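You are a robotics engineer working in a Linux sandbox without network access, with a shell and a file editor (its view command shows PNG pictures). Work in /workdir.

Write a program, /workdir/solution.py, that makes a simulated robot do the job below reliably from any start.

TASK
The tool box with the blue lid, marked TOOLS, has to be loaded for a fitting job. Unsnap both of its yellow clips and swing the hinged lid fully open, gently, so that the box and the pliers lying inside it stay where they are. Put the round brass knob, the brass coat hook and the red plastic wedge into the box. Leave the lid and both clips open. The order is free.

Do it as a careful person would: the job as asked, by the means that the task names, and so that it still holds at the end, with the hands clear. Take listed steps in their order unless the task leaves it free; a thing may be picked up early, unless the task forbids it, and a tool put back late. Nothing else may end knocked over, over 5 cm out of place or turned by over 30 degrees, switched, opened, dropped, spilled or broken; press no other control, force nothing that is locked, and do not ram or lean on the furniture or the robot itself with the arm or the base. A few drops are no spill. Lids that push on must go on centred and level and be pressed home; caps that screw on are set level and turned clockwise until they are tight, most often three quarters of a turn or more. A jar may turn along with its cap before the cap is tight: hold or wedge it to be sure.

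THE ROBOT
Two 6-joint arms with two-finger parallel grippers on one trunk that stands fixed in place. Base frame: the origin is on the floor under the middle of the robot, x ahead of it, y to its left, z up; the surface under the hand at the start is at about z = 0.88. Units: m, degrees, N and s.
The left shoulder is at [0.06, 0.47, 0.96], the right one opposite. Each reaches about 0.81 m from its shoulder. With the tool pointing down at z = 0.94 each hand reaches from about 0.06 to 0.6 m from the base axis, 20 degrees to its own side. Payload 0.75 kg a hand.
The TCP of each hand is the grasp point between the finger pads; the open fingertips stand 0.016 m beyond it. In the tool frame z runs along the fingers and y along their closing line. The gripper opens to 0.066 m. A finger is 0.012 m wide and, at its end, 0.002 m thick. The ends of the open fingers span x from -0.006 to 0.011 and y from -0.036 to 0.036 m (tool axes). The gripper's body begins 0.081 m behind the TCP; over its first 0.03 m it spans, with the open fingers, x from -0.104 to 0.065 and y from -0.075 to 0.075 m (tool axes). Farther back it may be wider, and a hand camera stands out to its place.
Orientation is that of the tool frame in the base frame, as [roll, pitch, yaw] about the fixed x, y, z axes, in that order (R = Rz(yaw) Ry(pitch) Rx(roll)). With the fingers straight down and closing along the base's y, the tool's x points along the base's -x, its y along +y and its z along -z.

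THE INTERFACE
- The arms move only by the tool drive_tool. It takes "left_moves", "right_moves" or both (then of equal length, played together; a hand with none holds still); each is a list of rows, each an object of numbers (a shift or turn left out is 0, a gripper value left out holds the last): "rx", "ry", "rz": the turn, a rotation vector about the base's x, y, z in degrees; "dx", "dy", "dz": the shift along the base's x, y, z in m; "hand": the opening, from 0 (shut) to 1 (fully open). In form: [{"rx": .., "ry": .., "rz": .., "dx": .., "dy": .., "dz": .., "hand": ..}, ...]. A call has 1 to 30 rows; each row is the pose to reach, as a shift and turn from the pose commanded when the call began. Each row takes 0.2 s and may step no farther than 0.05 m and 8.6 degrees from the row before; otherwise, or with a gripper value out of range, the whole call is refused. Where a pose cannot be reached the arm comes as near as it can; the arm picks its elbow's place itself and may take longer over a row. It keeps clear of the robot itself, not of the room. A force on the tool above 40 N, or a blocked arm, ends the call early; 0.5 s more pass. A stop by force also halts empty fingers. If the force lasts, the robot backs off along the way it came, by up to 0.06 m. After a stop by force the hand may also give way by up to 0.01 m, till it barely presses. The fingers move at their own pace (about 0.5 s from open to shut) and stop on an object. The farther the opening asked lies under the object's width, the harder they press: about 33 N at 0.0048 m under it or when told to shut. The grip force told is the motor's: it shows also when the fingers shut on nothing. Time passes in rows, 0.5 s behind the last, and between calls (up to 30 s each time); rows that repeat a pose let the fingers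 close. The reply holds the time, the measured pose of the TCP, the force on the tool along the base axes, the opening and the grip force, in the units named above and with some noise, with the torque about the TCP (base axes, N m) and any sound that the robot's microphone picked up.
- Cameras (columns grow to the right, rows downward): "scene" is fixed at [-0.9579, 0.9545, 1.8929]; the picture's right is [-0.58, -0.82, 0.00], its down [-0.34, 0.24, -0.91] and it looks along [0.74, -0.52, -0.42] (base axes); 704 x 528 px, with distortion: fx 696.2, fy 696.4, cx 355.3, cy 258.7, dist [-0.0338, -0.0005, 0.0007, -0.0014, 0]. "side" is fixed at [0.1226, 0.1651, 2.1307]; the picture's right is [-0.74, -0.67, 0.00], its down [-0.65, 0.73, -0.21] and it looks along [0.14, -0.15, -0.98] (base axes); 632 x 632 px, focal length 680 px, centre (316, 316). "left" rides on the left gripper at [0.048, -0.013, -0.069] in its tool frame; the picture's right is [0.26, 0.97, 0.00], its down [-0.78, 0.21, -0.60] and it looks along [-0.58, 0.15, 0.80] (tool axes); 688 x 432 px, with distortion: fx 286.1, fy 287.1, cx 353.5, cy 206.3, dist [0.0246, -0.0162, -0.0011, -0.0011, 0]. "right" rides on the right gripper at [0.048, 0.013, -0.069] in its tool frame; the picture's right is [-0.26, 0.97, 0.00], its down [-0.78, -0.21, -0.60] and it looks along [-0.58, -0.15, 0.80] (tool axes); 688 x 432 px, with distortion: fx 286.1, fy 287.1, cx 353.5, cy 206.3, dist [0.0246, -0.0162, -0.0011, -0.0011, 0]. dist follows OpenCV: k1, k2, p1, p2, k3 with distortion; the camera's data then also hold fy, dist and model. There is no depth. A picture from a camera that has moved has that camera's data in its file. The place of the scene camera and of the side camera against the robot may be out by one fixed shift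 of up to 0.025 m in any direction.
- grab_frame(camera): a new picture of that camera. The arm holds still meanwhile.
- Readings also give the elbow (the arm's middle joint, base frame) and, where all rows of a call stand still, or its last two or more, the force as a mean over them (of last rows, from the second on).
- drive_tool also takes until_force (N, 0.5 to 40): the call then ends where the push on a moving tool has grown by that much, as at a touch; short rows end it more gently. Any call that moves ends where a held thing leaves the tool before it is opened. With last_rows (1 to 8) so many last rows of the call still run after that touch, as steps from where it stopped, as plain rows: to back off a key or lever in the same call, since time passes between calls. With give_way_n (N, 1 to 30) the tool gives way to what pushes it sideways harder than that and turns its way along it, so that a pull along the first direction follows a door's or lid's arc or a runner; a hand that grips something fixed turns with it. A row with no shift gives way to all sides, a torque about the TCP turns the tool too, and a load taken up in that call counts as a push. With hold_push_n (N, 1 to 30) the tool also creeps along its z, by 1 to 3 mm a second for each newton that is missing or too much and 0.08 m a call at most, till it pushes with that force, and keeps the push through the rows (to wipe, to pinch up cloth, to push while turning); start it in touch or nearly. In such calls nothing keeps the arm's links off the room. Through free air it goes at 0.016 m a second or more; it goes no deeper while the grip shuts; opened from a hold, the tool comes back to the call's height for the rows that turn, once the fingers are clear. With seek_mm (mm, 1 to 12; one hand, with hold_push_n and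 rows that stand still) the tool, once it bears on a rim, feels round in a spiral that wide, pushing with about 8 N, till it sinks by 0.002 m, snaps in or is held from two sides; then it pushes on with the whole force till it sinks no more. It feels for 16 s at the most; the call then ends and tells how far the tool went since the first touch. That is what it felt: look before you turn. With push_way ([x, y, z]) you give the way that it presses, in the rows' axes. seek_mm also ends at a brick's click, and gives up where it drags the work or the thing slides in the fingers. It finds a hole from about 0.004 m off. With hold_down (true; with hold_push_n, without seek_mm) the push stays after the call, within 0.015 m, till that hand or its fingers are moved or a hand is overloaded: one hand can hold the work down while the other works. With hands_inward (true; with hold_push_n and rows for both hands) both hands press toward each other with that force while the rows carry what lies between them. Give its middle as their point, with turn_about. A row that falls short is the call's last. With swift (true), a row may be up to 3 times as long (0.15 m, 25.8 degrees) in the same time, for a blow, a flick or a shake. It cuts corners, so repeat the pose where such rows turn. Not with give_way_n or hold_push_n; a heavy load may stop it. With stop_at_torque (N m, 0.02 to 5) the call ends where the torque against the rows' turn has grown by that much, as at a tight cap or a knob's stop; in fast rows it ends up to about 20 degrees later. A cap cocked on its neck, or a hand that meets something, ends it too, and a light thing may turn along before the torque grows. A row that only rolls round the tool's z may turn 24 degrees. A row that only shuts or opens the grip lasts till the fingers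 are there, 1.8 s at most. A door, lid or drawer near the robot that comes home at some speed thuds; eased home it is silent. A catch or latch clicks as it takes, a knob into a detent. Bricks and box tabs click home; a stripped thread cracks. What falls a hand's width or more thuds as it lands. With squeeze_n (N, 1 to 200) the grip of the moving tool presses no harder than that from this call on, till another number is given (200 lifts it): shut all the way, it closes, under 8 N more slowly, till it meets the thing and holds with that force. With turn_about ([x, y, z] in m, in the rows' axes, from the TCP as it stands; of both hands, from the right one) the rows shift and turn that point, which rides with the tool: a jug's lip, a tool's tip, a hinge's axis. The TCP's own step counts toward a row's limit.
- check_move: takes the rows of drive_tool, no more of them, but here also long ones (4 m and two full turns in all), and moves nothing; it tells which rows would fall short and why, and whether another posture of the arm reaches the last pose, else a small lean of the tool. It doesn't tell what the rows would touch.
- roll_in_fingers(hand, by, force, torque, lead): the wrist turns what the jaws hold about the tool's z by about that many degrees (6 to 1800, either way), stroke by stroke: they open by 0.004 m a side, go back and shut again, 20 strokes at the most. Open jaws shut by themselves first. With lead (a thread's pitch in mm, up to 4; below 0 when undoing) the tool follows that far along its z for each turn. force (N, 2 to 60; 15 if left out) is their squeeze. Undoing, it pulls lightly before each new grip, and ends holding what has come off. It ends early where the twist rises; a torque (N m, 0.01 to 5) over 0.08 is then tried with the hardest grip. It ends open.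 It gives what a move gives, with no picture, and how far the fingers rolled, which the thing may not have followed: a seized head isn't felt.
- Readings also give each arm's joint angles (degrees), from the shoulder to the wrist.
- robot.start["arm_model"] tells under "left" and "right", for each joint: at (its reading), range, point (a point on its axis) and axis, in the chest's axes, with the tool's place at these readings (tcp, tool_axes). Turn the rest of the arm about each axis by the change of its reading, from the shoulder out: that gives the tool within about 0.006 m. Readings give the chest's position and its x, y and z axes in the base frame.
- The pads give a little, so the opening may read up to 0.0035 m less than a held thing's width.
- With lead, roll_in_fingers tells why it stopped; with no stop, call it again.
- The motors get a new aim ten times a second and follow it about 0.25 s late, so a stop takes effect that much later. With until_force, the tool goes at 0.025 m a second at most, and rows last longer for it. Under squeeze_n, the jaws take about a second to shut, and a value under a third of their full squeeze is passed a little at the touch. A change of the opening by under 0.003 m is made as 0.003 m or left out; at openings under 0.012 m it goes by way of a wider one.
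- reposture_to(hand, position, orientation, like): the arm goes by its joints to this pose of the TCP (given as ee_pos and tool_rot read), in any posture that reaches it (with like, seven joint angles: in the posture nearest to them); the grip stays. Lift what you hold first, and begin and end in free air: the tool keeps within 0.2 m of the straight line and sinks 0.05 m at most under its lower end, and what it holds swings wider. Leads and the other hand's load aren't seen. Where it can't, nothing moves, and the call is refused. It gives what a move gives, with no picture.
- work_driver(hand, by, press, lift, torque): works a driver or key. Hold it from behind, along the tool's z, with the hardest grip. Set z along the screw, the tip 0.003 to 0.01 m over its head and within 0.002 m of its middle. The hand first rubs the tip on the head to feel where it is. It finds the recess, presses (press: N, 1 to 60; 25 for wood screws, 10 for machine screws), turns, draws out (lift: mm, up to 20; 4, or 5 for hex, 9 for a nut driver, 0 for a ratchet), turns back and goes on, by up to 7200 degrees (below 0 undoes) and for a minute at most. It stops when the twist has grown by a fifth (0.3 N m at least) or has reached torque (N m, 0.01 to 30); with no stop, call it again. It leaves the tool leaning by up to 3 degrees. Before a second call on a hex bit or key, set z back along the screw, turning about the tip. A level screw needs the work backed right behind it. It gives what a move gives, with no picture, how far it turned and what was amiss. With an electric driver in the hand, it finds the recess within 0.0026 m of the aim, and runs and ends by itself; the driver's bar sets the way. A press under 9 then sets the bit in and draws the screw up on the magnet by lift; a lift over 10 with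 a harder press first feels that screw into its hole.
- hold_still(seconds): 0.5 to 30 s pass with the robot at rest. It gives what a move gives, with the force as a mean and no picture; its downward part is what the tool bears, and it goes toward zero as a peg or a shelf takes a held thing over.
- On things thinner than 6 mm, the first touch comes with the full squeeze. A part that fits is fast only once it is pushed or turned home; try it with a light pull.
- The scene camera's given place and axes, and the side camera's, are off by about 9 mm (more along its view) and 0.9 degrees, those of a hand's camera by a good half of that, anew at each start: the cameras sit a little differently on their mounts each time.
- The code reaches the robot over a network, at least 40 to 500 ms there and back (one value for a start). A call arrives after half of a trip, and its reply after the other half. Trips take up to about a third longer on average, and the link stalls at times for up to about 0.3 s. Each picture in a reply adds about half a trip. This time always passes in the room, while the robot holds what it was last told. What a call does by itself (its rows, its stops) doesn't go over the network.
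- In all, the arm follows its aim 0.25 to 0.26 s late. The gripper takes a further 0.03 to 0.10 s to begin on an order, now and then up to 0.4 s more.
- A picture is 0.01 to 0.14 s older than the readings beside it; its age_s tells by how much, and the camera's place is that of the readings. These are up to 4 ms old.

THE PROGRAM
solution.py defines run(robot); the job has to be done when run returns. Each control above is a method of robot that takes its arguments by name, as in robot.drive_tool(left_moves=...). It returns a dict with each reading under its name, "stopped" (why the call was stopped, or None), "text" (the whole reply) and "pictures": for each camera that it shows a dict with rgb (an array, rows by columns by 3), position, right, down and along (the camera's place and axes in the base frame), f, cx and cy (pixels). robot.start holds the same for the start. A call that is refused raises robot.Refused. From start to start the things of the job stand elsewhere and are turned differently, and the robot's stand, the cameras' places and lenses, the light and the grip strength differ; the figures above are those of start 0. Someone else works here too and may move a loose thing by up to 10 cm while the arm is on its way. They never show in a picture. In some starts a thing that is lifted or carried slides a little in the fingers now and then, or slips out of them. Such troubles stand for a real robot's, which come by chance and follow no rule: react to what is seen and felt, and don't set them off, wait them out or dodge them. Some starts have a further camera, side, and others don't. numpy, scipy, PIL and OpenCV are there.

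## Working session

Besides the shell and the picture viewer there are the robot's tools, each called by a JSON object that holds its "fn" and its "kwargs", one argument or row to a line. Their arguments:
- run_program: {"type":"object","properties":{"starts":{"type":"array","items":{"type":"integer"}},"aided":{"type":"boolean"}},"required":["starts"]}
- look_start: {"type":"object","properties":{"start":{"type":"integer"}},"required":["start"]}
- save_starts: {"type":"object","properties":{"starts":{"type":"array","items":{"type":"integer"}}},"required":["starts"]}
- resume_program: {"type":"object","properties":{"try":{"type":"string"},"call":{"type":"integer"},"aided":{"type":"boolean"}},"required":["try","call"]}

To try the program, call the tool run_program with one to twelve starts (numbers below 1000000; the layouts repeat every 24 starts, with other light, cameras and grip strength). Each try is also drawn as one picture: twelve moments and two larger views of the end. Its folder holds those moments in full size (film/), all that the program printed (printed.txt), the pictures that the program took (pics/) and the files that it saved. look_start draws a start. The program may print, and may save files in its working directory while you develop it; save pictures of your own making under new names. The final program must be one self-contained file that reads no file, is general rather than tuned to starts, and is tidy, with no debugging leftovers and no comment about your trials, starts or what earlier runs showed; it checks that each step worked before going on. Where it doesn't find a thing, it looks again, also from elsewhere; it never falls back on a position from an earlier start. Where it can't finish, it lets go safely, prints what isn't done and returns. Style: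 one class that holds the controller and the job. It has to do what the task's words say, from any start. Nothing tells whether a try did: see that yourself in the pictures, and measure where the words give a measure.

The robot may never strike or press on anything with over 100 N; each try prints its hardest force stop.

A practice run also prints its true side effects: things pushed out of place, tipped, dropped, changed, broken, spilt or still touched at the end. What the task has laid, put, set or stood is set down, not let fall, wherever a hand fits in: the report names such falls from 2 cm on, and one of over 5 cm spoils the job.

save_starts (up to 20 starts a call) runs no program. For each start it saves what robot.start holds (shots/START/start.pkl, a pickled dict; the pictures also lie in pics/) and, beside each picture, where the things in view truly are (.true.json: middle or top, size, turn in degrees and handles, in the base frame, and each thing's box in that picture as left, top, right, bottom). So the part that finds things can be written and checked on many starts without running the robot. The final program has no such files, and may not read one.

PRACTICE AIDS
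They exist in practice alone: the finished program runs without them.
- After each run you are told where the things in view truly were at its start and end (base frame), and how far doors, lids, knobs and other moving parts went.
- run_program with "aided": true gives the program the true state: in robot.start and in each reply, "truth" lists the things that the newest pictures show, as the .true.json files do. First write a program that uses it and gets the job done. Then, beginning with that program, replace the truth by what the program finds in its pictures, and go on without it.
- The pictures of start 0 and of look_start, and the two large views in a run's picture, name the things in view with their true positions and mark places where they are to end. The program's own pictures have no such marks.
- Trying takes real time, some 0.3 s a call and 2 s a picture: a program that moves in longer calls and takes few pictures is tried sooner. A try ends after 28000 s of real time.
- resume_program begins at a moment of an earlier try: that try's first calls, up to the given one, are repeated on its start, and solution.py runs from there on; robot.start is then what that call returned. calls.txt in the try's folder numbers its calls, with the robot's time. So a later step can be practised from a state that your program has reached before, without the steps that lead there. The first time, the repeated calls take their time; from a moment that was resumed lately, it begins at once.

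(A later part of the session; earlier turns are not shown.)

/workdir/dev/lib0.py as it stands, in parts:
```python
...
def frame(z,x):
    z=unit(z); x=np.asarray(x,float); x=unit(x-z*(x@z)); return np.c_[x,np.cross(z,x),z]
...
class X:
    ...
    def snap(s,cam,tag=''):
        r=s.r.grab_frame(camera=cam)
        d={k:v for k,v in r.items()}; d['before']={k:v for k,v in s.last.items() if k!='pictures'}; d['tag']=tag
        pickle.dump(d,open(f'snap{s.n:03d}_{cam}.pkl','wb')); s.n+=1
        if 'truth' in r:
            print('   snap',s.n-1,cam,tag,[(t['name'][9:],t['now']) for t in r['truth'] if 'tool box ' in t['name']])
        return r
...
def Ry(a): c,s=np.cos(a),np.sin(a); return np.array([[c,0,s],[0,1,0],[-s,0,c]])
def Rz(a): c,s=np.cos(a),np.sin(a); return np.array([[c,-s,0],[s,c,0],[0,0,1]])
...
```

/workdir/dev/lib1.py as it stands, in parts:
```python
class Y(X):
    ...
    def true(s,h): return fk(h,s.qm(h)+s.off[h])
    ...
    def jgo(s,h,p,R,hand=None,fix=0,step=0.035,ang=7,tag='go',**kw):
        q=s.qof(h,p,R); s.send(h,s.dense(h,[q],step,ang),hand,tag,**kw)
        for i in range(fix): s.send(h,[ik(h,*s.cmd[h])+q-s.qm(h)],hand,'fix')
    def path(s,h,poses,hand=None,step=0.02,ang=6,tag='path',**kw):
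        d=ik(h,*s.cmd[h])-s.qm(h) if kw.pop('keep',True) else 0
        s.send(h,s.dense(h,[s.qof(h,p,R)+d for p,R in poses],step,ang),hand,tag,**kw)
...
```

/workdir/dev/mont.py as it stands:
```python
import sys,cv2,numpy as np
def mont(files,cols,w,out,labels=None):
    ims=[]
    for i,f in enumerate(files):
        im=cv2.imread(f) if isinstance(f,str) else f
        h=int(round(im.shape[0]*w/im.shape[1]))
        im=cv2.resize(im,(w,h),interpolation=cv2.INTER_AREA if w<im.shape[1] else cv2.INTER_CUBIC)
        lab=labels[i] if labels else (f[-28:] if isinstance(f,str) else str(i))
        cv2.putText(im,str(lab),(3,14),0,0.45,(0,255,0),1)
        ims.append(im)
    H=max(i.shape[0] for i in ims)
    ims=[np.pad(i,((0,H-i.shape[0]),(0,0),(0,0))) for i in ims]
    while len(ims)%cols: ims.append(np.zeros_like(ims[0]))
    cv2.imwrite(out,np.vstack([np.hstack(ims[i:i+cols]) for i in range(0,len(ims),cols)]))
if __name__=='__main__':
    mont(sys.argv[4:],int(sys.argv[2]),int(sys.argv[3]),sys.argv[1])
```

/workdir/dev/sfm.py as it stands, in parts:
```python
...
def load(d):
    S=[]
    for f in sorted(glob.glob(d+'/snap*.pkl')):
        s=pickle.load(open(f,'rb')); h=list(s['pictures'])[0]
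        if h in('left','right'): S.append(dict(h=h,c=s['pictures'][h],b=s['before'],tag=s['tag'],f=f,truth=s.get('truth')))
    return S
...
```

```bash
cd /workdir && R=runs/005_start4; grep -v snap $R/printed.txt | sed -n '25,36p' | cut -c1-220; ls $R/pics | grep png | tr '\n' ' '; python3 - <<'E'
import sys,pickle; sys.path.insert(0,'dev')
from mont import mont
fs=['000_left','001_left','002_left','014_left','021_right','030_right']
mont([list(pickle.load(open(f'runs/005_start4/snap{f}.pkl','rb'))['pictures'].values())[0]['rgb'][...,::-1].copy() for f in fs],3,500,'dev/m1.png',fs)
E
```

```text
go r p [ 0.1906 -0.0489  1.0264] dq [ 0.2 -0.3  0.5  1.  -0.5 -0.6] F [2.7, -14.7, 1.6] T [0.0, 0.28, 0.2] w 0.066 [] [90.0, 0.0, -0.0]
fix r p [ 0.1922 -0.0468  1.0296] dq [ 0.2 -0.3  0.6  0.8 -0.6 -0.8] F [2.3, -14.8, 1.8] T [-0.05, 0.36, 0.24] w 0.066 [] [90.0, 0.0, -0.0]
go r p [ 0.2295 -0.0476  1.0013] dq [ 0.3 -0.4 -0.2  0.9 -0.  -0.8] F [-1.4, 3.9, 5.1] T [0.0, -0.14, -0.33] w 0.033 [] [90.0, 0.0, -0.0]
fix r p [ 0.2319 -0.0468  0.9991] dq [ 0.3 -0.4 -0.3  1.2 -0.3 -1.2] F [-2.6, 1.0, 4.9] T [0.01, -0.12, -0.39] w 0.033 [] [90.0, 0.0, -0.0]
fix r p [ 0.2322 -0.0466  0.9991] dq [ 0.3 -0.4 -0.2  1.1 -0.5 -1.1] F [-2.4, 5.5, 3.9] T [-0.03, -0.14, -0.35] w 0.033 [] [90.0, 0.0, -0.0]
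path r p [ 0.2724 -0.0474  0.9978] dq [ 0.3 -0.3  0.   1.2 -0.7 -0.8] F [0.0, 3.5, 1.3] T [-0.01, -0.14, -0.37] w 0.033 [] [90.0, 0.0, -0.0]
path r p [ 0.2726 -0.0473  0.9988] dq [ 0.2 -0.1  0.1  1.  -0.6 -0.6] F [-0.3, -7.7, 2.4] T [0.03, 0.39, 0.26] w 0.033 [] [90.0, 0.0, -0.0]
grip r p [ 0.2726 -0.047   0.9989] dq [ 0.2 -0.1  0.2  0.9 -0.7 -1. ] F [0.3, -6.4, 1.9] T [-0.13, 0.2, 0.51] w 0.0058 [] [90.0, 0.0, -0.0]
turn10 r p [ 0.2725 -0.0468  0.9985] dq [-0.1  0.2  0.1 -0.2 -0.1 -3.4] F [1.5, -5.3, 2.7] T [-0.6, -0.46, -0.14] w 0.0071 [] [90.0, 0.1, -0.0]
turn20 r p [ 0.2725 -0.0465  0.9981] dq [-0.1  0.2  0.  -0.1 -0.2 -3.9] F [2.4, 1.1, 3.1] T [-0.82, -0.41, -0.04] w 0.0095 [] [90.0, 0.2, -0.0]
turn30 r p [ 0.2724 -0.0462  0.9974] dq [-0.1  0.1  0.2 -0.1 -0.5 -4.8] F [1.8, 9.9, 3.9] T [-1.1, -0.06, -0.15] w 0.0128 [] [90.0, 0.3, -0.0]
turn40 r p [ 0.2721 -0.0457  0.9972] dq [-0.   0.2  0.1 -0.1 -0.5 -1.3] F [3.0, 1.1, 1.1] T [-0.12, -0.24, -0.23] w 0.0058 [] [90.0, 39.8, -0.0]
000_left.png 000_right.png 000_scene.png 000_side.png 005_left.png 009_left.png 013_left.png 016_left.png 018_left.png 020_left.png 023_left.png 025_left.png 027_left.png 029_left.png 031_left.png 034_left.png 036_left.png 038_left.png 040_left.png 041_scene.png 049_right.png 053_right.png 057_right.png 060_right.png 062_right.png 064_right.png 067_right.png 069_right.png 071_right.png 073_right.png 075_right.png 078_right.png 080_right.png 082_right.png 084_right.png 085_scene.png 
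```

View /workdir/dev/m1.png

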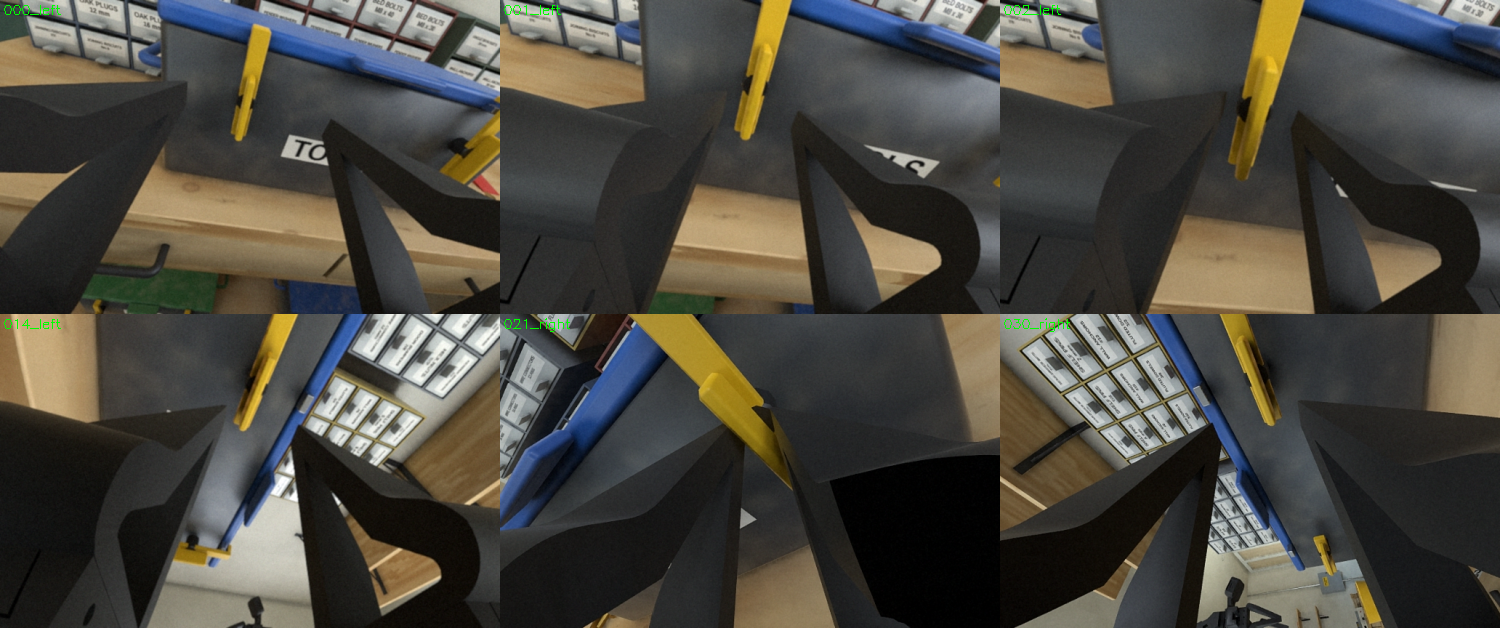

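```bash
cd /workdir && cat dev/lib0.py dev/lib1.py > solution.py; cat >> solution.py <<'E'
def run(robot):
    x=Y(robot,dict(left=[-0.8,0.2,0.4,2.9,-0.9,-1.5],right=[-0.3,0.1,-0.4,1.8,0,0.2])); b=np.array([0.41,0.071,0])
    h='left'; H=b+[0.104,0,1.04]; F=Rz(np.radians(-30))@frame([1,0,0],[0,0,-1])
    home=x.true(h)
    def at(a,r=0.214,d=-0.006):
        a=np.radians(a); tip=H+r*np.array([-np.cos(a),0,np.sin(a)])+d*np.array([np.sin(a),0,np.cos(a)])
        return tip-0.016*F[:,2]
    x.jgo('right',[0.3,-0.3,1.15],frame([0.0,1,-0.6],[0,-1,-1]))
    x.jgo(h,[0.17,0.3,1.15],frame([1,-0.3,-1],[-1,0,-1]),hand=0)
    x.jgo(h,at(0)+[-0.05,0,0],F,fix=1); x.snap(h)
    x.path(h,[(at(0),F)],step=0.01); x.path(h,[(at(0),F)]); x.snap(h); x.snap('right')
    for a in (3,6,10,20,30,45):
        x.path(h,[(at(a,0.214 if a<20 else 0.2),F)],step=0.01,tag='a%d'%a)
    x.snap(h); x.snap('right')
    x.path(h,[(at(38,0.2),F)],step=0.01,tag='back38')
    for a in (45,55,65,75,80,85,90,95,100):
        x.path(h,[(at(a,0.2,0.0),F)],step=0.01,tag='a%d'%a)
    x.snap(h); x.snap('right')
    x.path(h,[(at(100,0.2,0.0)+[-0.1,0.03,0],F)],hand=1); x.snap(h); x.snap('side'); x.snap('scene')
    x.jgo(h,b+[-0.06,0.08,1.15],frame([0.3,-0.2,-1],[0,1,0])); x.snap(h)
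    x.jgo(h,b+[-0.03,0.05,1.1],frame([0.0,0,-1],[0,1,0])); x.snap(h); x.snap('right')
E
```

```text
(no output)
```

{"fn": "resume_program", "kwargs": {
  "try": "runs/005_start4",
  "call": 78,
  "aided": true
}}

```text
start 4: the program ran to its end; ended at 114 s after 38 calls; force stops 1, the hardest at 40 N; side effects: none; picture: runs/006_start4/film.png
truly, at the start (base frame, m): tool box left latch middle [0.291, 0.193, 1.006], turned to 0.0 degrees (shut 0.0, open 90.0); tool box right latch middle [0.291, -0.047, 1.006], turned to 0.0 degrees (shut 0.0, open 90.0); tool box lid middle [0.408, 0.073, 1.048], turned to -0.0 degrees (shut 0.0, open 100.0); cabinet knob middle [0.358, -0.26, 0.892], turned 35.0 degrees; tool box middle [0.41, 0.073, 0.96], turned -90.0 degrees; coat hook middle [0.331, 0.36, 0.887], turned -178.0 degrees; levelling wedge middle [0.443, -0.337, 0.887], turned 179.0 degrees; parts cup middle [0.37, -0.56, 0.92], turned -90.0 degrees; screw cup middle [0.37, 0.633, 0.92], turned -90.0 degrees; large angle bracket middle [0.635, -0.365, 1.102], turned 9.0 degrees; large angle bracket middle [0.633, -0.401, 1.102], turned -172.0 degrees; small wire connector drawer middle [0.667, 0.478, 1.202], slid to 0.0 (shut 0.0, open 0.111); small metric fluted dowel drawer middle [0.667, 0.478, 1.1], slid to 0.0 (shut 0.0, open 0.111); small metric wire connector drawer middle [0.667, -0.478, 1.1], slid to 0.0 (shut 0.0, open 0.111); medium wire connector drawer middle [0.667, 0.382, 1.202], slid to 0.0 (shut 0.0, open 0.111); medium metric fluted dowel drawer middle [0.667, 0.382, 1.1], slid to -0.0 (shut 0.0, open 0.111)
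truly, at the end (base frame, m): tool box left latch middle [0.286, 0.224, 1.0], turned to 90.0 degrees (shut 0.0, open 90.0); tool box right latch middle [0.304, -0.028, 1.0], turned to 90.0 degrees (shut 0.0, open 90.0); tool box lid middle [0.515, 0.113, 1.146], turned to 84.3 degrees (shut 0.0, open 100.0); cabinet knob middle [0.358, -0.26, 0.892], turned 35.0 degrees; tool box middle [0.414, 0.106, 0.96], turned -86.0 degrees; coat hook middle [0.331, 0.36, 0.887], turned -178.0 degrees; levelling wedge middle [0.443, -0.337, 0.887], turned 179.0 degrees; pliers middle [0.406, 0.105, 0.893], turned -86.0 degrees; tiny inch fluted dowel drawer middle [0.667, 0.144, 1.202], slid to 0.0 (shut 0.0, open 0.111); medium metric fender washer drawer middle [0.667, 0.048, 1.034], slid to 0.0 (shut 0.0, open 0.111); small inch fluted dowel drawer middle [0.667, 0.048, 1.202], slid to -0.0 (shut 0.0, open 0.111); large metric hex nut drawer middle [0.667, 0.144, 0.968], slid to 0.0 (shut 0.0, open 0.111); medium metric hex nut drawer middle [0.667, 0.048, 0.968], slid to 0.0 (shut 0.0, open 0.111); tiny wall anchor drawer middle [0.667, 0.144, 1.268], slid to 0.0 (shut 0.0, open 0.111); small bed bolt drawer middle [0.667, -0.048, 1.1], slid to 0.0 (shut 0.0, open 0.111); large angle bracket middle [0.635, -0.365, 1.102], turned 9.0 degrees
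truly, parts that move: tool box left latch turns from 0 (shut) to 90 (open) degrees: 0 at the start, 0 to 90 on the way, 90 at the end; tool box right latch turns from 0 (shut) to 90 (open) degrees: 0 at the start, 0 to 90 on the way, 90 at the end; tool box lid turns from 0 (shut) to 100 (open) degrees: -0 at the start, -0 to 94.6 on the way, 84.3 at the end; small wire connector drawer slides from 0 (shut) to 111 (open) mm: 0 at the start, 0 to 0 on the way, 0 at the end; small metric fluted dowel drawer slides from 0 (shut) to 111 (open) mm: 0 at the start, 0 to 0 on the way, 0 at the end; small metric wire connector drawer slides from 0 (shut) to 111 (open) mm: 0 at the start, 0 to 0 on the way, 0 at the end; medium wire connector drawer slides from 0 (shut) to 111 (open) mm: 0 at the start, 0 to 0 on the way, 0 at the end; medium metric fluted dowel drawer slides from 0 (shut) to 111 (open) mm: -0 at the start, -0 to -0 on the way, -0 at the end
9.0, 8.5, -6.4] T [-0.03, -0.08, 0.25] w 0.0 [] [90.0, 90.0, 51.8]
a65 l p [0.4143 0.0803 1.2267] dq [ 0.5 -0.2  0.9 -0.6  0.1  0.8] F [-11.5, 10.1, -5.4] T [0.0, -0.09, 0.23] w 0.0 [] [90.0, 90.0, 60.5]
a75 l p [0.4458 0.0797 1.2404] dq [ 0.8 -0.6  0.5 -0.3  0.4  0.1] F [-11.9, 9.5, -1.3] T [0.0, -0.16, 0.26] w 0.0 [] [90.0, 90.0, 69.7]
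a80 l p [0.463  0.0802 1.2452] dq [ 0.9 -1.2  0.2 -0.7  0.4  0.3] F [-12.0, 7.9, 2.0] T [-0.01, -0.22, 0.28] w 0.0 [] [90.0, 90.0, 74.4]
a85 l p [0.4819 0.0828 1.2488] dq [ 0.5 -1.9  0.  -1.5 -0.2  1.2] F [-13.8, 7.9, 7.2] T [-0.16, -0.09, 0.35] w 0.0 [] [90.0, 90.0, 79.5]
a90 l p [0.499  0.0832 1.2507] dq [ 0.3 -2.7 -0.4 -1.1 -0.4  0.2] F [-13.1, 9.3, 8.7] T [0.0, -0.33, 0.36] w 0.0 [] [90.0, 90.0, 84.7]
a95 l p [0.5145 0.0831 1.2511] dq [ 0.3 -3.6 -0.4 -2.7  0.   1.6] F [-15.6, 11.2, 15.2] T [-0.17, -0.14, 0.37] w 0.0 [] [90.0, 90.0, 89.3]
a100 l p [0.5332 0.0834 1.2505] dq [ 0.1 -4.4 -1.2 -0.4  0.1 -0.9] F [-16.7, 12.8, 17.1] T [0.01, -0.36, 0.53] w 0.0 [] [90.0, 90.0, 94.5]
   snap 5 left  [('left latch', 90.0), ('right latch', 90.0), ('lid', 94.6)]
   snap 6 right  [('left latch', 90.0), ('right latch', 90.0), ('lid', 94.6)]
STOP stopped in row 4 (left hand): the force on the tool passed its limit at 40 N (the readings are from after the stop); the commanded pose is now the measured one
path l p [0.5038 0.076  1.2499] dq [0. 0. 0. 0. 0. 0.] F [-12.8, 10.3, -3.2] T [-0.02, -0.02, 0.29] w 0.066 ['stops so far: 1, the hardest at 40 N', 'stopped in row 4 (left hand): the force on the tool passed its limit at 40 N (the readings are from after the stop); the commanded pose is now the measured one'] [90.0, 90.0, 91.6]
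   snap 7 left  [('left latch', 90.0), ('right latch', 90.0), ('lid', 91.6)]
   snap 8 side  [('left latch', 90.0), ('right latch', 90.0), ('lid', 91.6)]
   snap 9 scene  [('left latch', 90.0), ('right latch', 90.0), ('lid', 91.6)]
go l p [0.3529 0.1518 1.1483] dq [-0.6  0.8 -0.9  0.5  0.9 -0.3] F [-4.3, 5.4, -9.7] T [-0.09, -0.23, 0.02] w 0.066 ['stops so far: 1, the hardest at 40 N'] [90.0, 90.0, 84.3]
   snap 10 left  [('left latch', 90.0), ('right latch', 90.0), ('lid', 84.3)]
go l p [0.3801 0.1231 1.1049] dq [-0.4  0.2 -1.2  0.5  1.1 -0.1] F [-18.2, 18.4, -15.9] T [-0.15, -0.28, 0.07] w 0.066 ['stops so far: 1, the hardest at 40 N'] [90.0, 90.0, 84.3]
   snap 11 left  [('left latch', 90.0), ('right latch', 90.0), ('lid', 84.3)]
   snap 12 right  [('left latch', 90.0), ('right latch', 90.0), ('lid', 84.3)]
```

```bash
cd /workdir && R=runs/006_start4; grep -v snap $R/printed.txt | sed -n '1,15p' | cut -c1-200; cat > dev/snaps.py <<'E'
import sys,pickle,glob; sys.path.insert(0,'/workdir/dev')
from mont import mont
import numpy as np
R=sys.argv[1]; fs=[glob.glob(f'{R}/snap{int(n):03d}*')[0] for n in sys.argv[4:]]
mont([(255*(list(pickle.load(open(f,'rb'))['pictures'].values())[0]['rgb'][...,::-1]/255.)**0.75).astype('uint8') for f in fs],int(sys.argv[2]),int(sys.argv[3]),'dev/m1.png',[f[-15:] for f in fs])
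E
python3 dev/snaps.py $R 3 560 1 4 5 6 7 10 11 12 9
```

```text
go r p [ 0.3049 -0.3027  1.1474] dq [-0.6  1.8 -0.9 -0.   1.3  0.5] F [12.8, -0.5, 6.3] T [-0.13, 0.2, 0.34] w 0.066 [] [90.0, 90.0, -0.0]
go l p [0.1692 0.2981 1.1505] dq [-0.2  0.9 -0.7  0.3  0.5 -0.5] F [0.0, -8.0, 8.7] T [0.3, 0.14, 0.17] w 0.0 [] [90.0, 90.0, -0.0]
go l p [0.2345 0.0793 1.0361] dq [ 0.4 -0.4 -0.1  0.7  0.  -0.5] F [-2.3, -1.5, 5.6] T [-0.06, -0.12, 0.33] w 0.0 [] [90.0, 90.0, -0.0]
fix l p [0.2363 0.0785 1.0337] dq [ 0.2 -0.4 -0.   0.2 -0.1 -0.1] F [-1.7, -1.2, 6.0] T [-0.08, -0.14, 0.32] w 0.0 [] [90.0, 90.0, -0.0]
path l p [0.2854 0.082  1.0281] dq [ 0.3 -0.2  0.7  0.4 -0.1 -0.1] F [-3.6, 11.0, 3.9] T [0.12, 0.33, -0.1] w 0.0 [] [90.0, 90.0, -0.0]
path l p [0.2868 0.0787 1.033 ] dq [ 0.2  0.1  0.6  0.4  0.1 -0.1] F [-3.8, 10.8, 0.0] T [-0.13, -0.1, 0.2] w 0.0 [] [90.0, 90.0, -0.0]
a3 l p [0.2861 0.0761 1.0338] dq [ 0.1  1.7  0.8 -0.4  0.   0.3] F [-2.2, 0.5, -11.3] T [-0.1, -0.27, 0.08] w 0.0 [] [90.0, 90.0, -0.0]
a6 l p [0.2871 0.0784 1.0507] dq [ 0.2  2.2  0.7  0.3 -0.4 -0.1] F [-0.5, -2.5, -14.8] T [-0.13, -0.32, 0.12] w 0.0 [] [90.0, 90.0, 3.1]
a10 l p [0.2885 0.0794 1.071 ] dq [ 0.1  2.2  0.7  0.3 -0.3 -0.1] F [-0.2, -1.7, -13.6] T [-0.15, -0.19, 0.18] w 0.0 [] [90.0, 90.0, 8.0]
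a20 l p [0.3041 0.0771 1.1071] dq [ 1.   1.7  0.8  0.2  0.  -0. ] F [-6.3, -2.0, -11.8] T [-0.06, -0.3, 0.21] w 0.0 [] [90.0, 90.0, 17.6]
a30 l p [0.3257 0.0796 1.1324] dq [ 0.6  1.8  1.1 -0.3 -0.3  0.4] F [-4.4, -2.6, -11.4] T [-0.02, -0.29, 0.25] w 0.0 [] [90.0, 90.0, 25.2]
a45 l p [0.356  0.0797 1.1773] dq [ 0.6  2.   0.7  0.7  0.  -0.5] F [-3.1, -2.9, -10.2] T [-0.01, -0.17, 0.19] w 0.0 [] [90.0, 90.0, 39.8]
back38 l p [0.3435 0.0811 1.1666] dq [-0.1  1.7 -0.2  0.7 -0.3 -0.6] F [5.9, -14.7, 0.8] T [0.05, 0.22, -0.24] w 0.0 [] [90.0, 90.0, 35.5]
a45 l p [0.3543 0.0787 1.1763] dq [ 0.4  1.5  0.8  0.5 -0.2 -0.2] F [-3.3, 0.8, -10.4] T [0.03, -0.19, 0.19] w 0.0 [] [90.0, 90.0, 39.2]
a55 l p [0.3829 0.0839 1.214 ] dq [ 0.3  0.1  0.9  0.7 -0.6 -0.2] F [-9.0, 8.5, -6.4] T [-0.03, -0.08, 0.25] w 0.0 [] [90.0, 90.0, 51.8]
```

View /workdir/dev/m1.png

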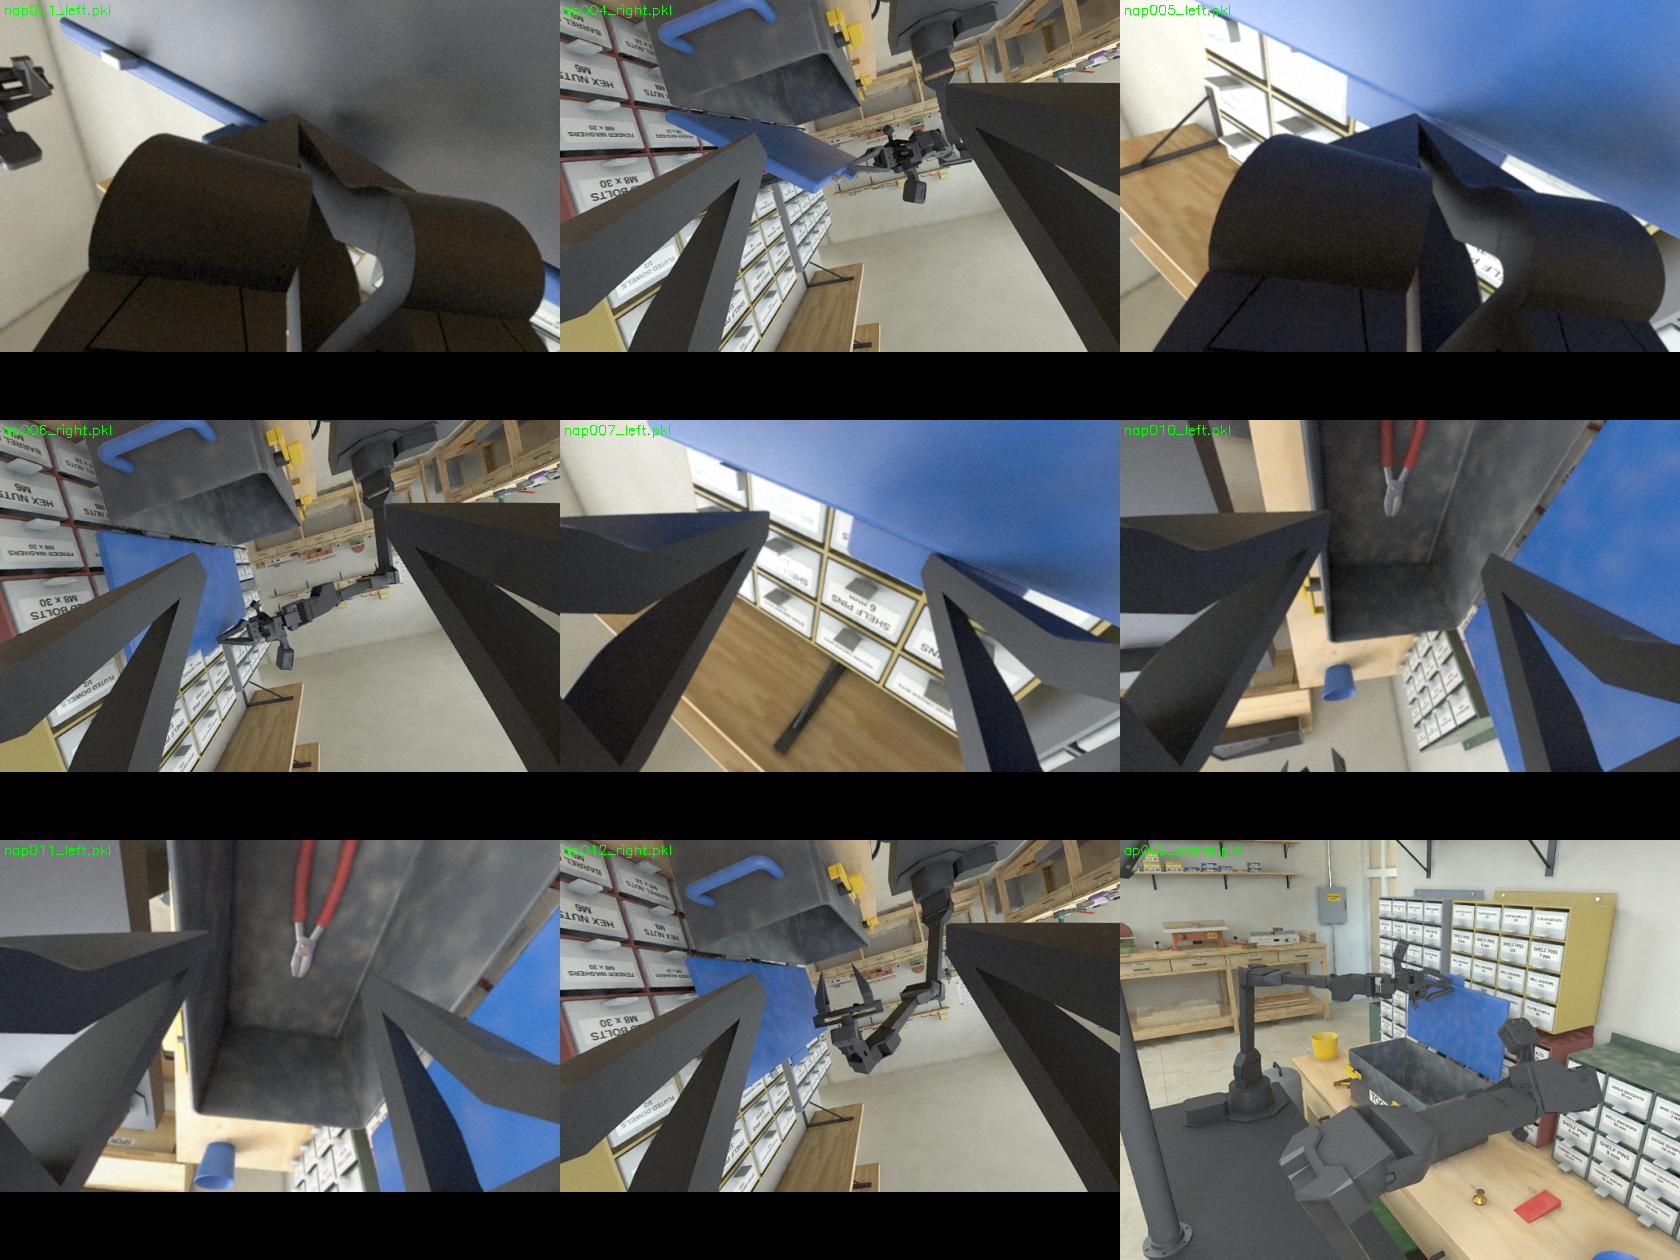

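```bash
cd /workdir && cat dev/lib0.py dev/lib1.py > solution.py; cat >> solution.py <<'E'
def run(robot):
    x=Y(robot,dict(left=[-0.8,0.2,0.4,2.9,-0.9,-1.5],right=[-0.3,0.1,-0.4,1.8,0,0.2])); b=np.array([0.41,0.071,0])
    h='left'; H=b+[0.104,0,1.04]
    def FF(pit,yaw=-20): return Rz(np.radians(yaw))@Ry(np.radians(pit))@frame([1,0,0],[0,1,0])
    def at(a,r,d,F):
        a=np.radians(a); tip=H+r*np.array([-np.cos(a),0,np.sin(a)])+d*np.array([np.sin(a),0,np.cos(a)])
        return tip-0.016*F[:,2],F
    x.jgo('right',[0.34,-0.25,1.12],frame([0.0,1,0.3],[0,0,1]))
    x.jgo(h,[0.17,0.3,1.15],frame([1,-0.3,-1],[0,1,0]),hand=0)
    F=FF(10); p,_=at(0,0.211,-0.012,F)
    x.jgo(h,p+[-0.05,0,0],F,fix=1); x.snap(h)
    x.path(h,[(p,F)],step=0.01); x.path(h,[(p,F)]); x.snap(h); x.snap('right')
    go=lambda a,r,d,F,tag: x.path(h,[at(a,r,d,F)],step=0.01,tag=tag+str(a),keep=False)
    go(6,0.211,-0.003,F,'a'); go(12,0.211,-0.003,FF(20),'a'); x.snap('right'); go(18,0.211,-0.003,FF(30),'a'); x.snap('right')
    go(18,0.185,-0.016,FF(30),'in'); x.snap('right')
    go(30,0.18,-0.006,FF(25),'a'); go(22,0.18,-0.006,FF(25),'back'); x.snap('right')
    for a,p in ((30,25),(40,20),(50,15)): go(a,0.18,-0.002,FF(p),'a')
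    go(42,0.18,-0.002,FF(15),'back'); x.snap('right')
    for a,p in ((50,15),(60,10),(70,5)): go(a,0.18,-0.002,FF(p,-25),'a')
    go(62,0.18,-0.002,FF(5,-25),'back'); x.snap('right')
    for a in (70,80): go(a,0.18,-0.002,FF(0,-30),'a')
    go(72,0.18,-0.002,FF(0,-30),'back'); x.snap('right')
    for a in (80,85,90,93,96,99,102,104): go(a,0.18,-0.002,FF(0,-30),'a')
    x.snap('right'); go(80,0.18,-0.002,FF(0,-30),'back'); x.snap('right')
E
```

```text
(no output)
```

{"fn": "resume_program", "kwargs": {
  "try": "runs/005_start4",
  "call": 78,
  "aided": true
}}

```text
start 4: the program ran to its end; ended at 117 s after 44 calls; force stops 0; side effects: none; picture: runs/007_start4/film.png
truly, at the start (base frame, m): tool box left latch middle [0.291, 0.193, 1.006], turned to 0.0 degrees (shut 0.0, open 90.0); tool box right latch middle [0.291, -0.047, 1.006], turned to 0.0 degrees (shut 0.0, open 90.0); tool box lid middle [0.408, 0.073, 1.048], turned to -0.0 degrees (shut 0.0, open 100.0); cabinet knob middle [0.358, -0.26, 0.892], turned 35.0 degrees; tool box middle [0.41, 0.073, 0.96], turned -90.0 degrees; coat hook middle [0.331, 0.36, 0.887], turned -178.0 degrees; levelling wedge middle [0.443, -0.337, 0.887], turned 179.0 degrees; parts cup middle [0.37, -0.56, 0.92], turned -90.0 degrees; screw cup middle [0.37, 0.633, 0.92], turned -90.0 degrees; large angle bracket middle [0.635, -0.365, 1.102], turned 9.0 degrees; large angle bracket middle [0.633, -0.401, 1.102], turned -172.0 degrees; small wire connector drawer middle [0.667, 0.478, 1.202], slid to 0.0 (shut 0.0, open 0.111); small metric fluted dowel drawer middle [0.667, 0.478, 1.1], slid to 0.0 (shut 0.0, open 0.111); small metric wire connector drawer middle [0.667, -0.478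, 1.1], slid to 0.0 (shut 0.0, open 0.111); medium wire connector drawer middle [0.667, 0.382, 1.202], slid to 0.0 (shut 0.0, open 0.111); medium metric fluted dowel drawer middle [0.667, 0.382, 1.1], slid to -0.0 (shut 0.0, open 0.111)
truly, at the end (base frame, m): tool box left latch middle [0.322, 0.195, 1.0], turned to 90.0 degrees (shut 0.0, open 90.0); tool box right latch middle [0.321, -0.057, 1.0], turned to 90.0 degrees (shut 0.0, open 90.0); tool box lid middle [0.559, 0.068, 1.145], turned to 93.5 degrees (shut 0.0, open 100.0); cabinet knob middle [0.358, -0.26, 0.892], turned 35.0 degrees; tool box middle [0.441, 0.068, 0.96], turned -90.0 degrees; coat hook middle [0.331, 0.36, 0.887], turned -178.0 degrees; levelling wedge middle [0.443, -0.337, 0.887], turned 179.0 degrees; small inch fluted dowel drawer middle [0.667, 0.048, 1.202], slid to -0.0 (shut 0.0, open 0.111); small wall anchor drawer middle [0.667, 0.048, 1.268], slid to -0.0 (shut 0.0, open 0.111); tiny inch fluted dowel drawer middle [0.667, 0.144, 1.202], slid to 0.0 (shut 0.0, open 0.111); medium bed bolt drawer middle [0.667, 0.048, 1.1], slid to 0.0 (shut 0.0, open 0.111); tiny wall anchor drawer middle [0.667, 0.144, 1.268], slid to 0.0 (shut 0.0, open 0.111); medium inch fluted dowel drawer middle [0.667, -0.048, 1.202], slid to 0.0 (shut 0.0, open 0.111); large bed bolt drawer middle [0.667, 0.144, 1.1], slid to 0.0 (shut 0.0, open 0.111); medium metric fender washer middle [0.626, 0.029, 1.022], turned -95.0 degrees; medium wall anchor drawer middle [0.667, -0.048, 1.268], slid to 0.0 (shut 0.0, open 0.111)
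truly, parts that move: tool box left latch turns from 0 (shut) to 90 (open) degrees: 0 at the start, 0 to 90 on the way, 90 at the end; tool box right latch turns from 0 (shut) to 90 (open) degrees: 0 at the start, 0 to 90 on the way, 90 at the end; tool box lid turns from 0 (shut) to 100 (open) degrees: -0 at the start, -0 to 93.5 on the way, 93.5 at the end; small wire connector drawer slides from 0 (shut) to 111 (open) mm: 0 at the start, 0 to 0 on the way, 0 at the end; small metric fluted dowel drawer slides from 0 (shut) to 111 (open) mm: 0 at the start, 0 to 0 on the way, 0 at the end; small metric wire connector drawer slides from 0 (shut) to 111 (open) mm: 0 at the start, 0 to 0 on the way, 0 at the end; medium wire connector drawer slides from 0 (shut) to 111 (open) mm: 0 at the start, 0 to 0 on the way, 0 at the end; medium metric fluted dowel drawer slides from 0 (shut) to 111 (open) mm: -0 at the start, -0 to -0 on the way, -0 at the end
0.0686 1.159 ] dq [ 0.9  1.7  0.8  0.5  0.2 -0.3] F [-5.5, -2.7, -8.4] T [0.13, -0.13, 0.28] w 0.0 [] [90.0, 90.0, 37.9]
a60 l p [0.4039 0.0751 1.1877] dq [ 0.5  0.2  0.5  2.2  0.1 -1.6] F [-10.0, 12.4, -7.5] T [-0.04, 0.2, 0.26] w 0.0 [] [90.0, 90.0, 49.5]
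a70 l p [0.4329 0.0752 1.202 ] dq [ 0.3 -0.   0.5  2.1 -0.5 -1.8] F [-12.0, 11.4, -5.5] T [0.0, 0.1, 0.26] w 0.0 [] [90.0, 90.0, 59.3]
back62 l p [0.4187 0.071  1.1831] dq [-0.3  1.9 -0.5  1.4 -0.6 -1.1] F [10.2, -13.8, 2.3] T [-0.1, 0.17, -0.28] w 0.0 [] [90.0, 90.0, 52.3]
   snap 8 right  [('left latch', 90.0), ('right latch', 90.0), ('lid', 52.2)]
a70 l p [0.4366 0.0701 1.1956] dq [ 0.5  1.4 -0.4  1.4 -0.5 -1.2] F [3.8, -11.8, 3.4] T [-0.09, -0.02, 0.28] w 0.0 [] [90.0, 90.0, 59.5]
a80 l p [0.4618 0.0748 1.2091] dq [ 0.6 -0.1  0.7  1.4 -0.4 -1.5] F [-13.2, 10.5, -6.2] T [0.0, -0.14, 0.24] w 0.0 [] [90.0, 90.0, 68.5]
back72 l p [0.4488 0.0717 1.1925] dq [-0.3  2.  -0.5  1.5 -0.9 -1.6] F [12.7, -14.0, 3.9] T [-0.06, 0.21, -0.26] w 0.0 [] [90.0, 90.0, 68.8]
   snap 9 right  [('left latch', 90.0), ('right latch', 90.0), ('lid', 68.8)]
a80 l p [0.4649 0.0776 1.2108] dq [ 0.2 -0.   0.5  1.8 -0.3 -1.8] F [-12.9, 11.4, -5.2] T [0.03, -0.13, 0.26] w 0.0 [] [90.0, 90.0, 69.5]
a85 l p [0.4791 0.0767 1.2139] dq [ 0.4 -0.1  0.5  1.8 -0.3 -2. ] F [-12.7, 9.9, -4.5] T [0.01, -0.17, 0.25] w 0.0 [] [90.0, 90.0, 74.0]
a90 l p [0.495  0.0763 1.2154] dq [ 0.4 -0.1  0.3  2.8 -0.3 -2.9] F [-14.8, 9.9, -3.0] T [-0.07, -0.06, 0.22] w 0.0 [] [90.0, 90.0, 79.0]
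a93 l p [0.5047 0.0765 1.2145] dq [ 0.4 -0.1  0.4  2.3 -0.1 -2.3] F [-13.3, 9.0, -3.0] T [0.0, -0.11, 0.28] w 0.0 [] [90.0, 90.0, 82.0]
a96 l p [0.5142 0.0765 1.2135] dq [ 0.4 -0.   0.4  2.6 -0.  -2.5] F [-13.1, 10.3, -3.6] T [0.0, -0.14, 0.3] w 0.0 [] [90.0, 90.0, 85.0]
a99 l p [0.5236 0.0768 1.2117] dq [ 0.3 -0.1  0.6  2.3 -0.3 -2.1] F [-13.6, 9.3, -1.6] T [-0.06, -0.03, 0.27] w 0.0 [] [90.0, 90.0, 88.1]
a102 l p [0.5334 0.0768 1.2108] dq [ 0.2 -0.   0.4  2.6 -0.4 -2.4] F [-13.9, 9.6, -2.8] T [-0.01, -0.15, 0.3] w 0.0 [] [90.0, 90.0, 91.3]
a104 l p [0.5398 0.0771 1.2083] dq [ 0.2 -0.   0.5  2.7 -0.4 -2.5] F [-13.7, 8.6, -0.5] T [-0.1, 0.01, 0.29] w 0.0 [] [90.0, 90.0, 93.5]
   snap 10 right  [('left latch', 90.0), ('right latch', 90.0), ('lid', 93.5)]
back80 l p [0.4739 0.072  1.1969] dq [-0.3  2.1 -0.4  1.5 -0.9 -1.4] F [13.9, -12.6, 0.5] T [0.08, 0.02, -0.32] w 0.0 [] [90.0, 90.0, 93.5]
   snap 11 right  [('left latch', 90.0), ('right latch', 90.0), ('lid', 93.5)]
```

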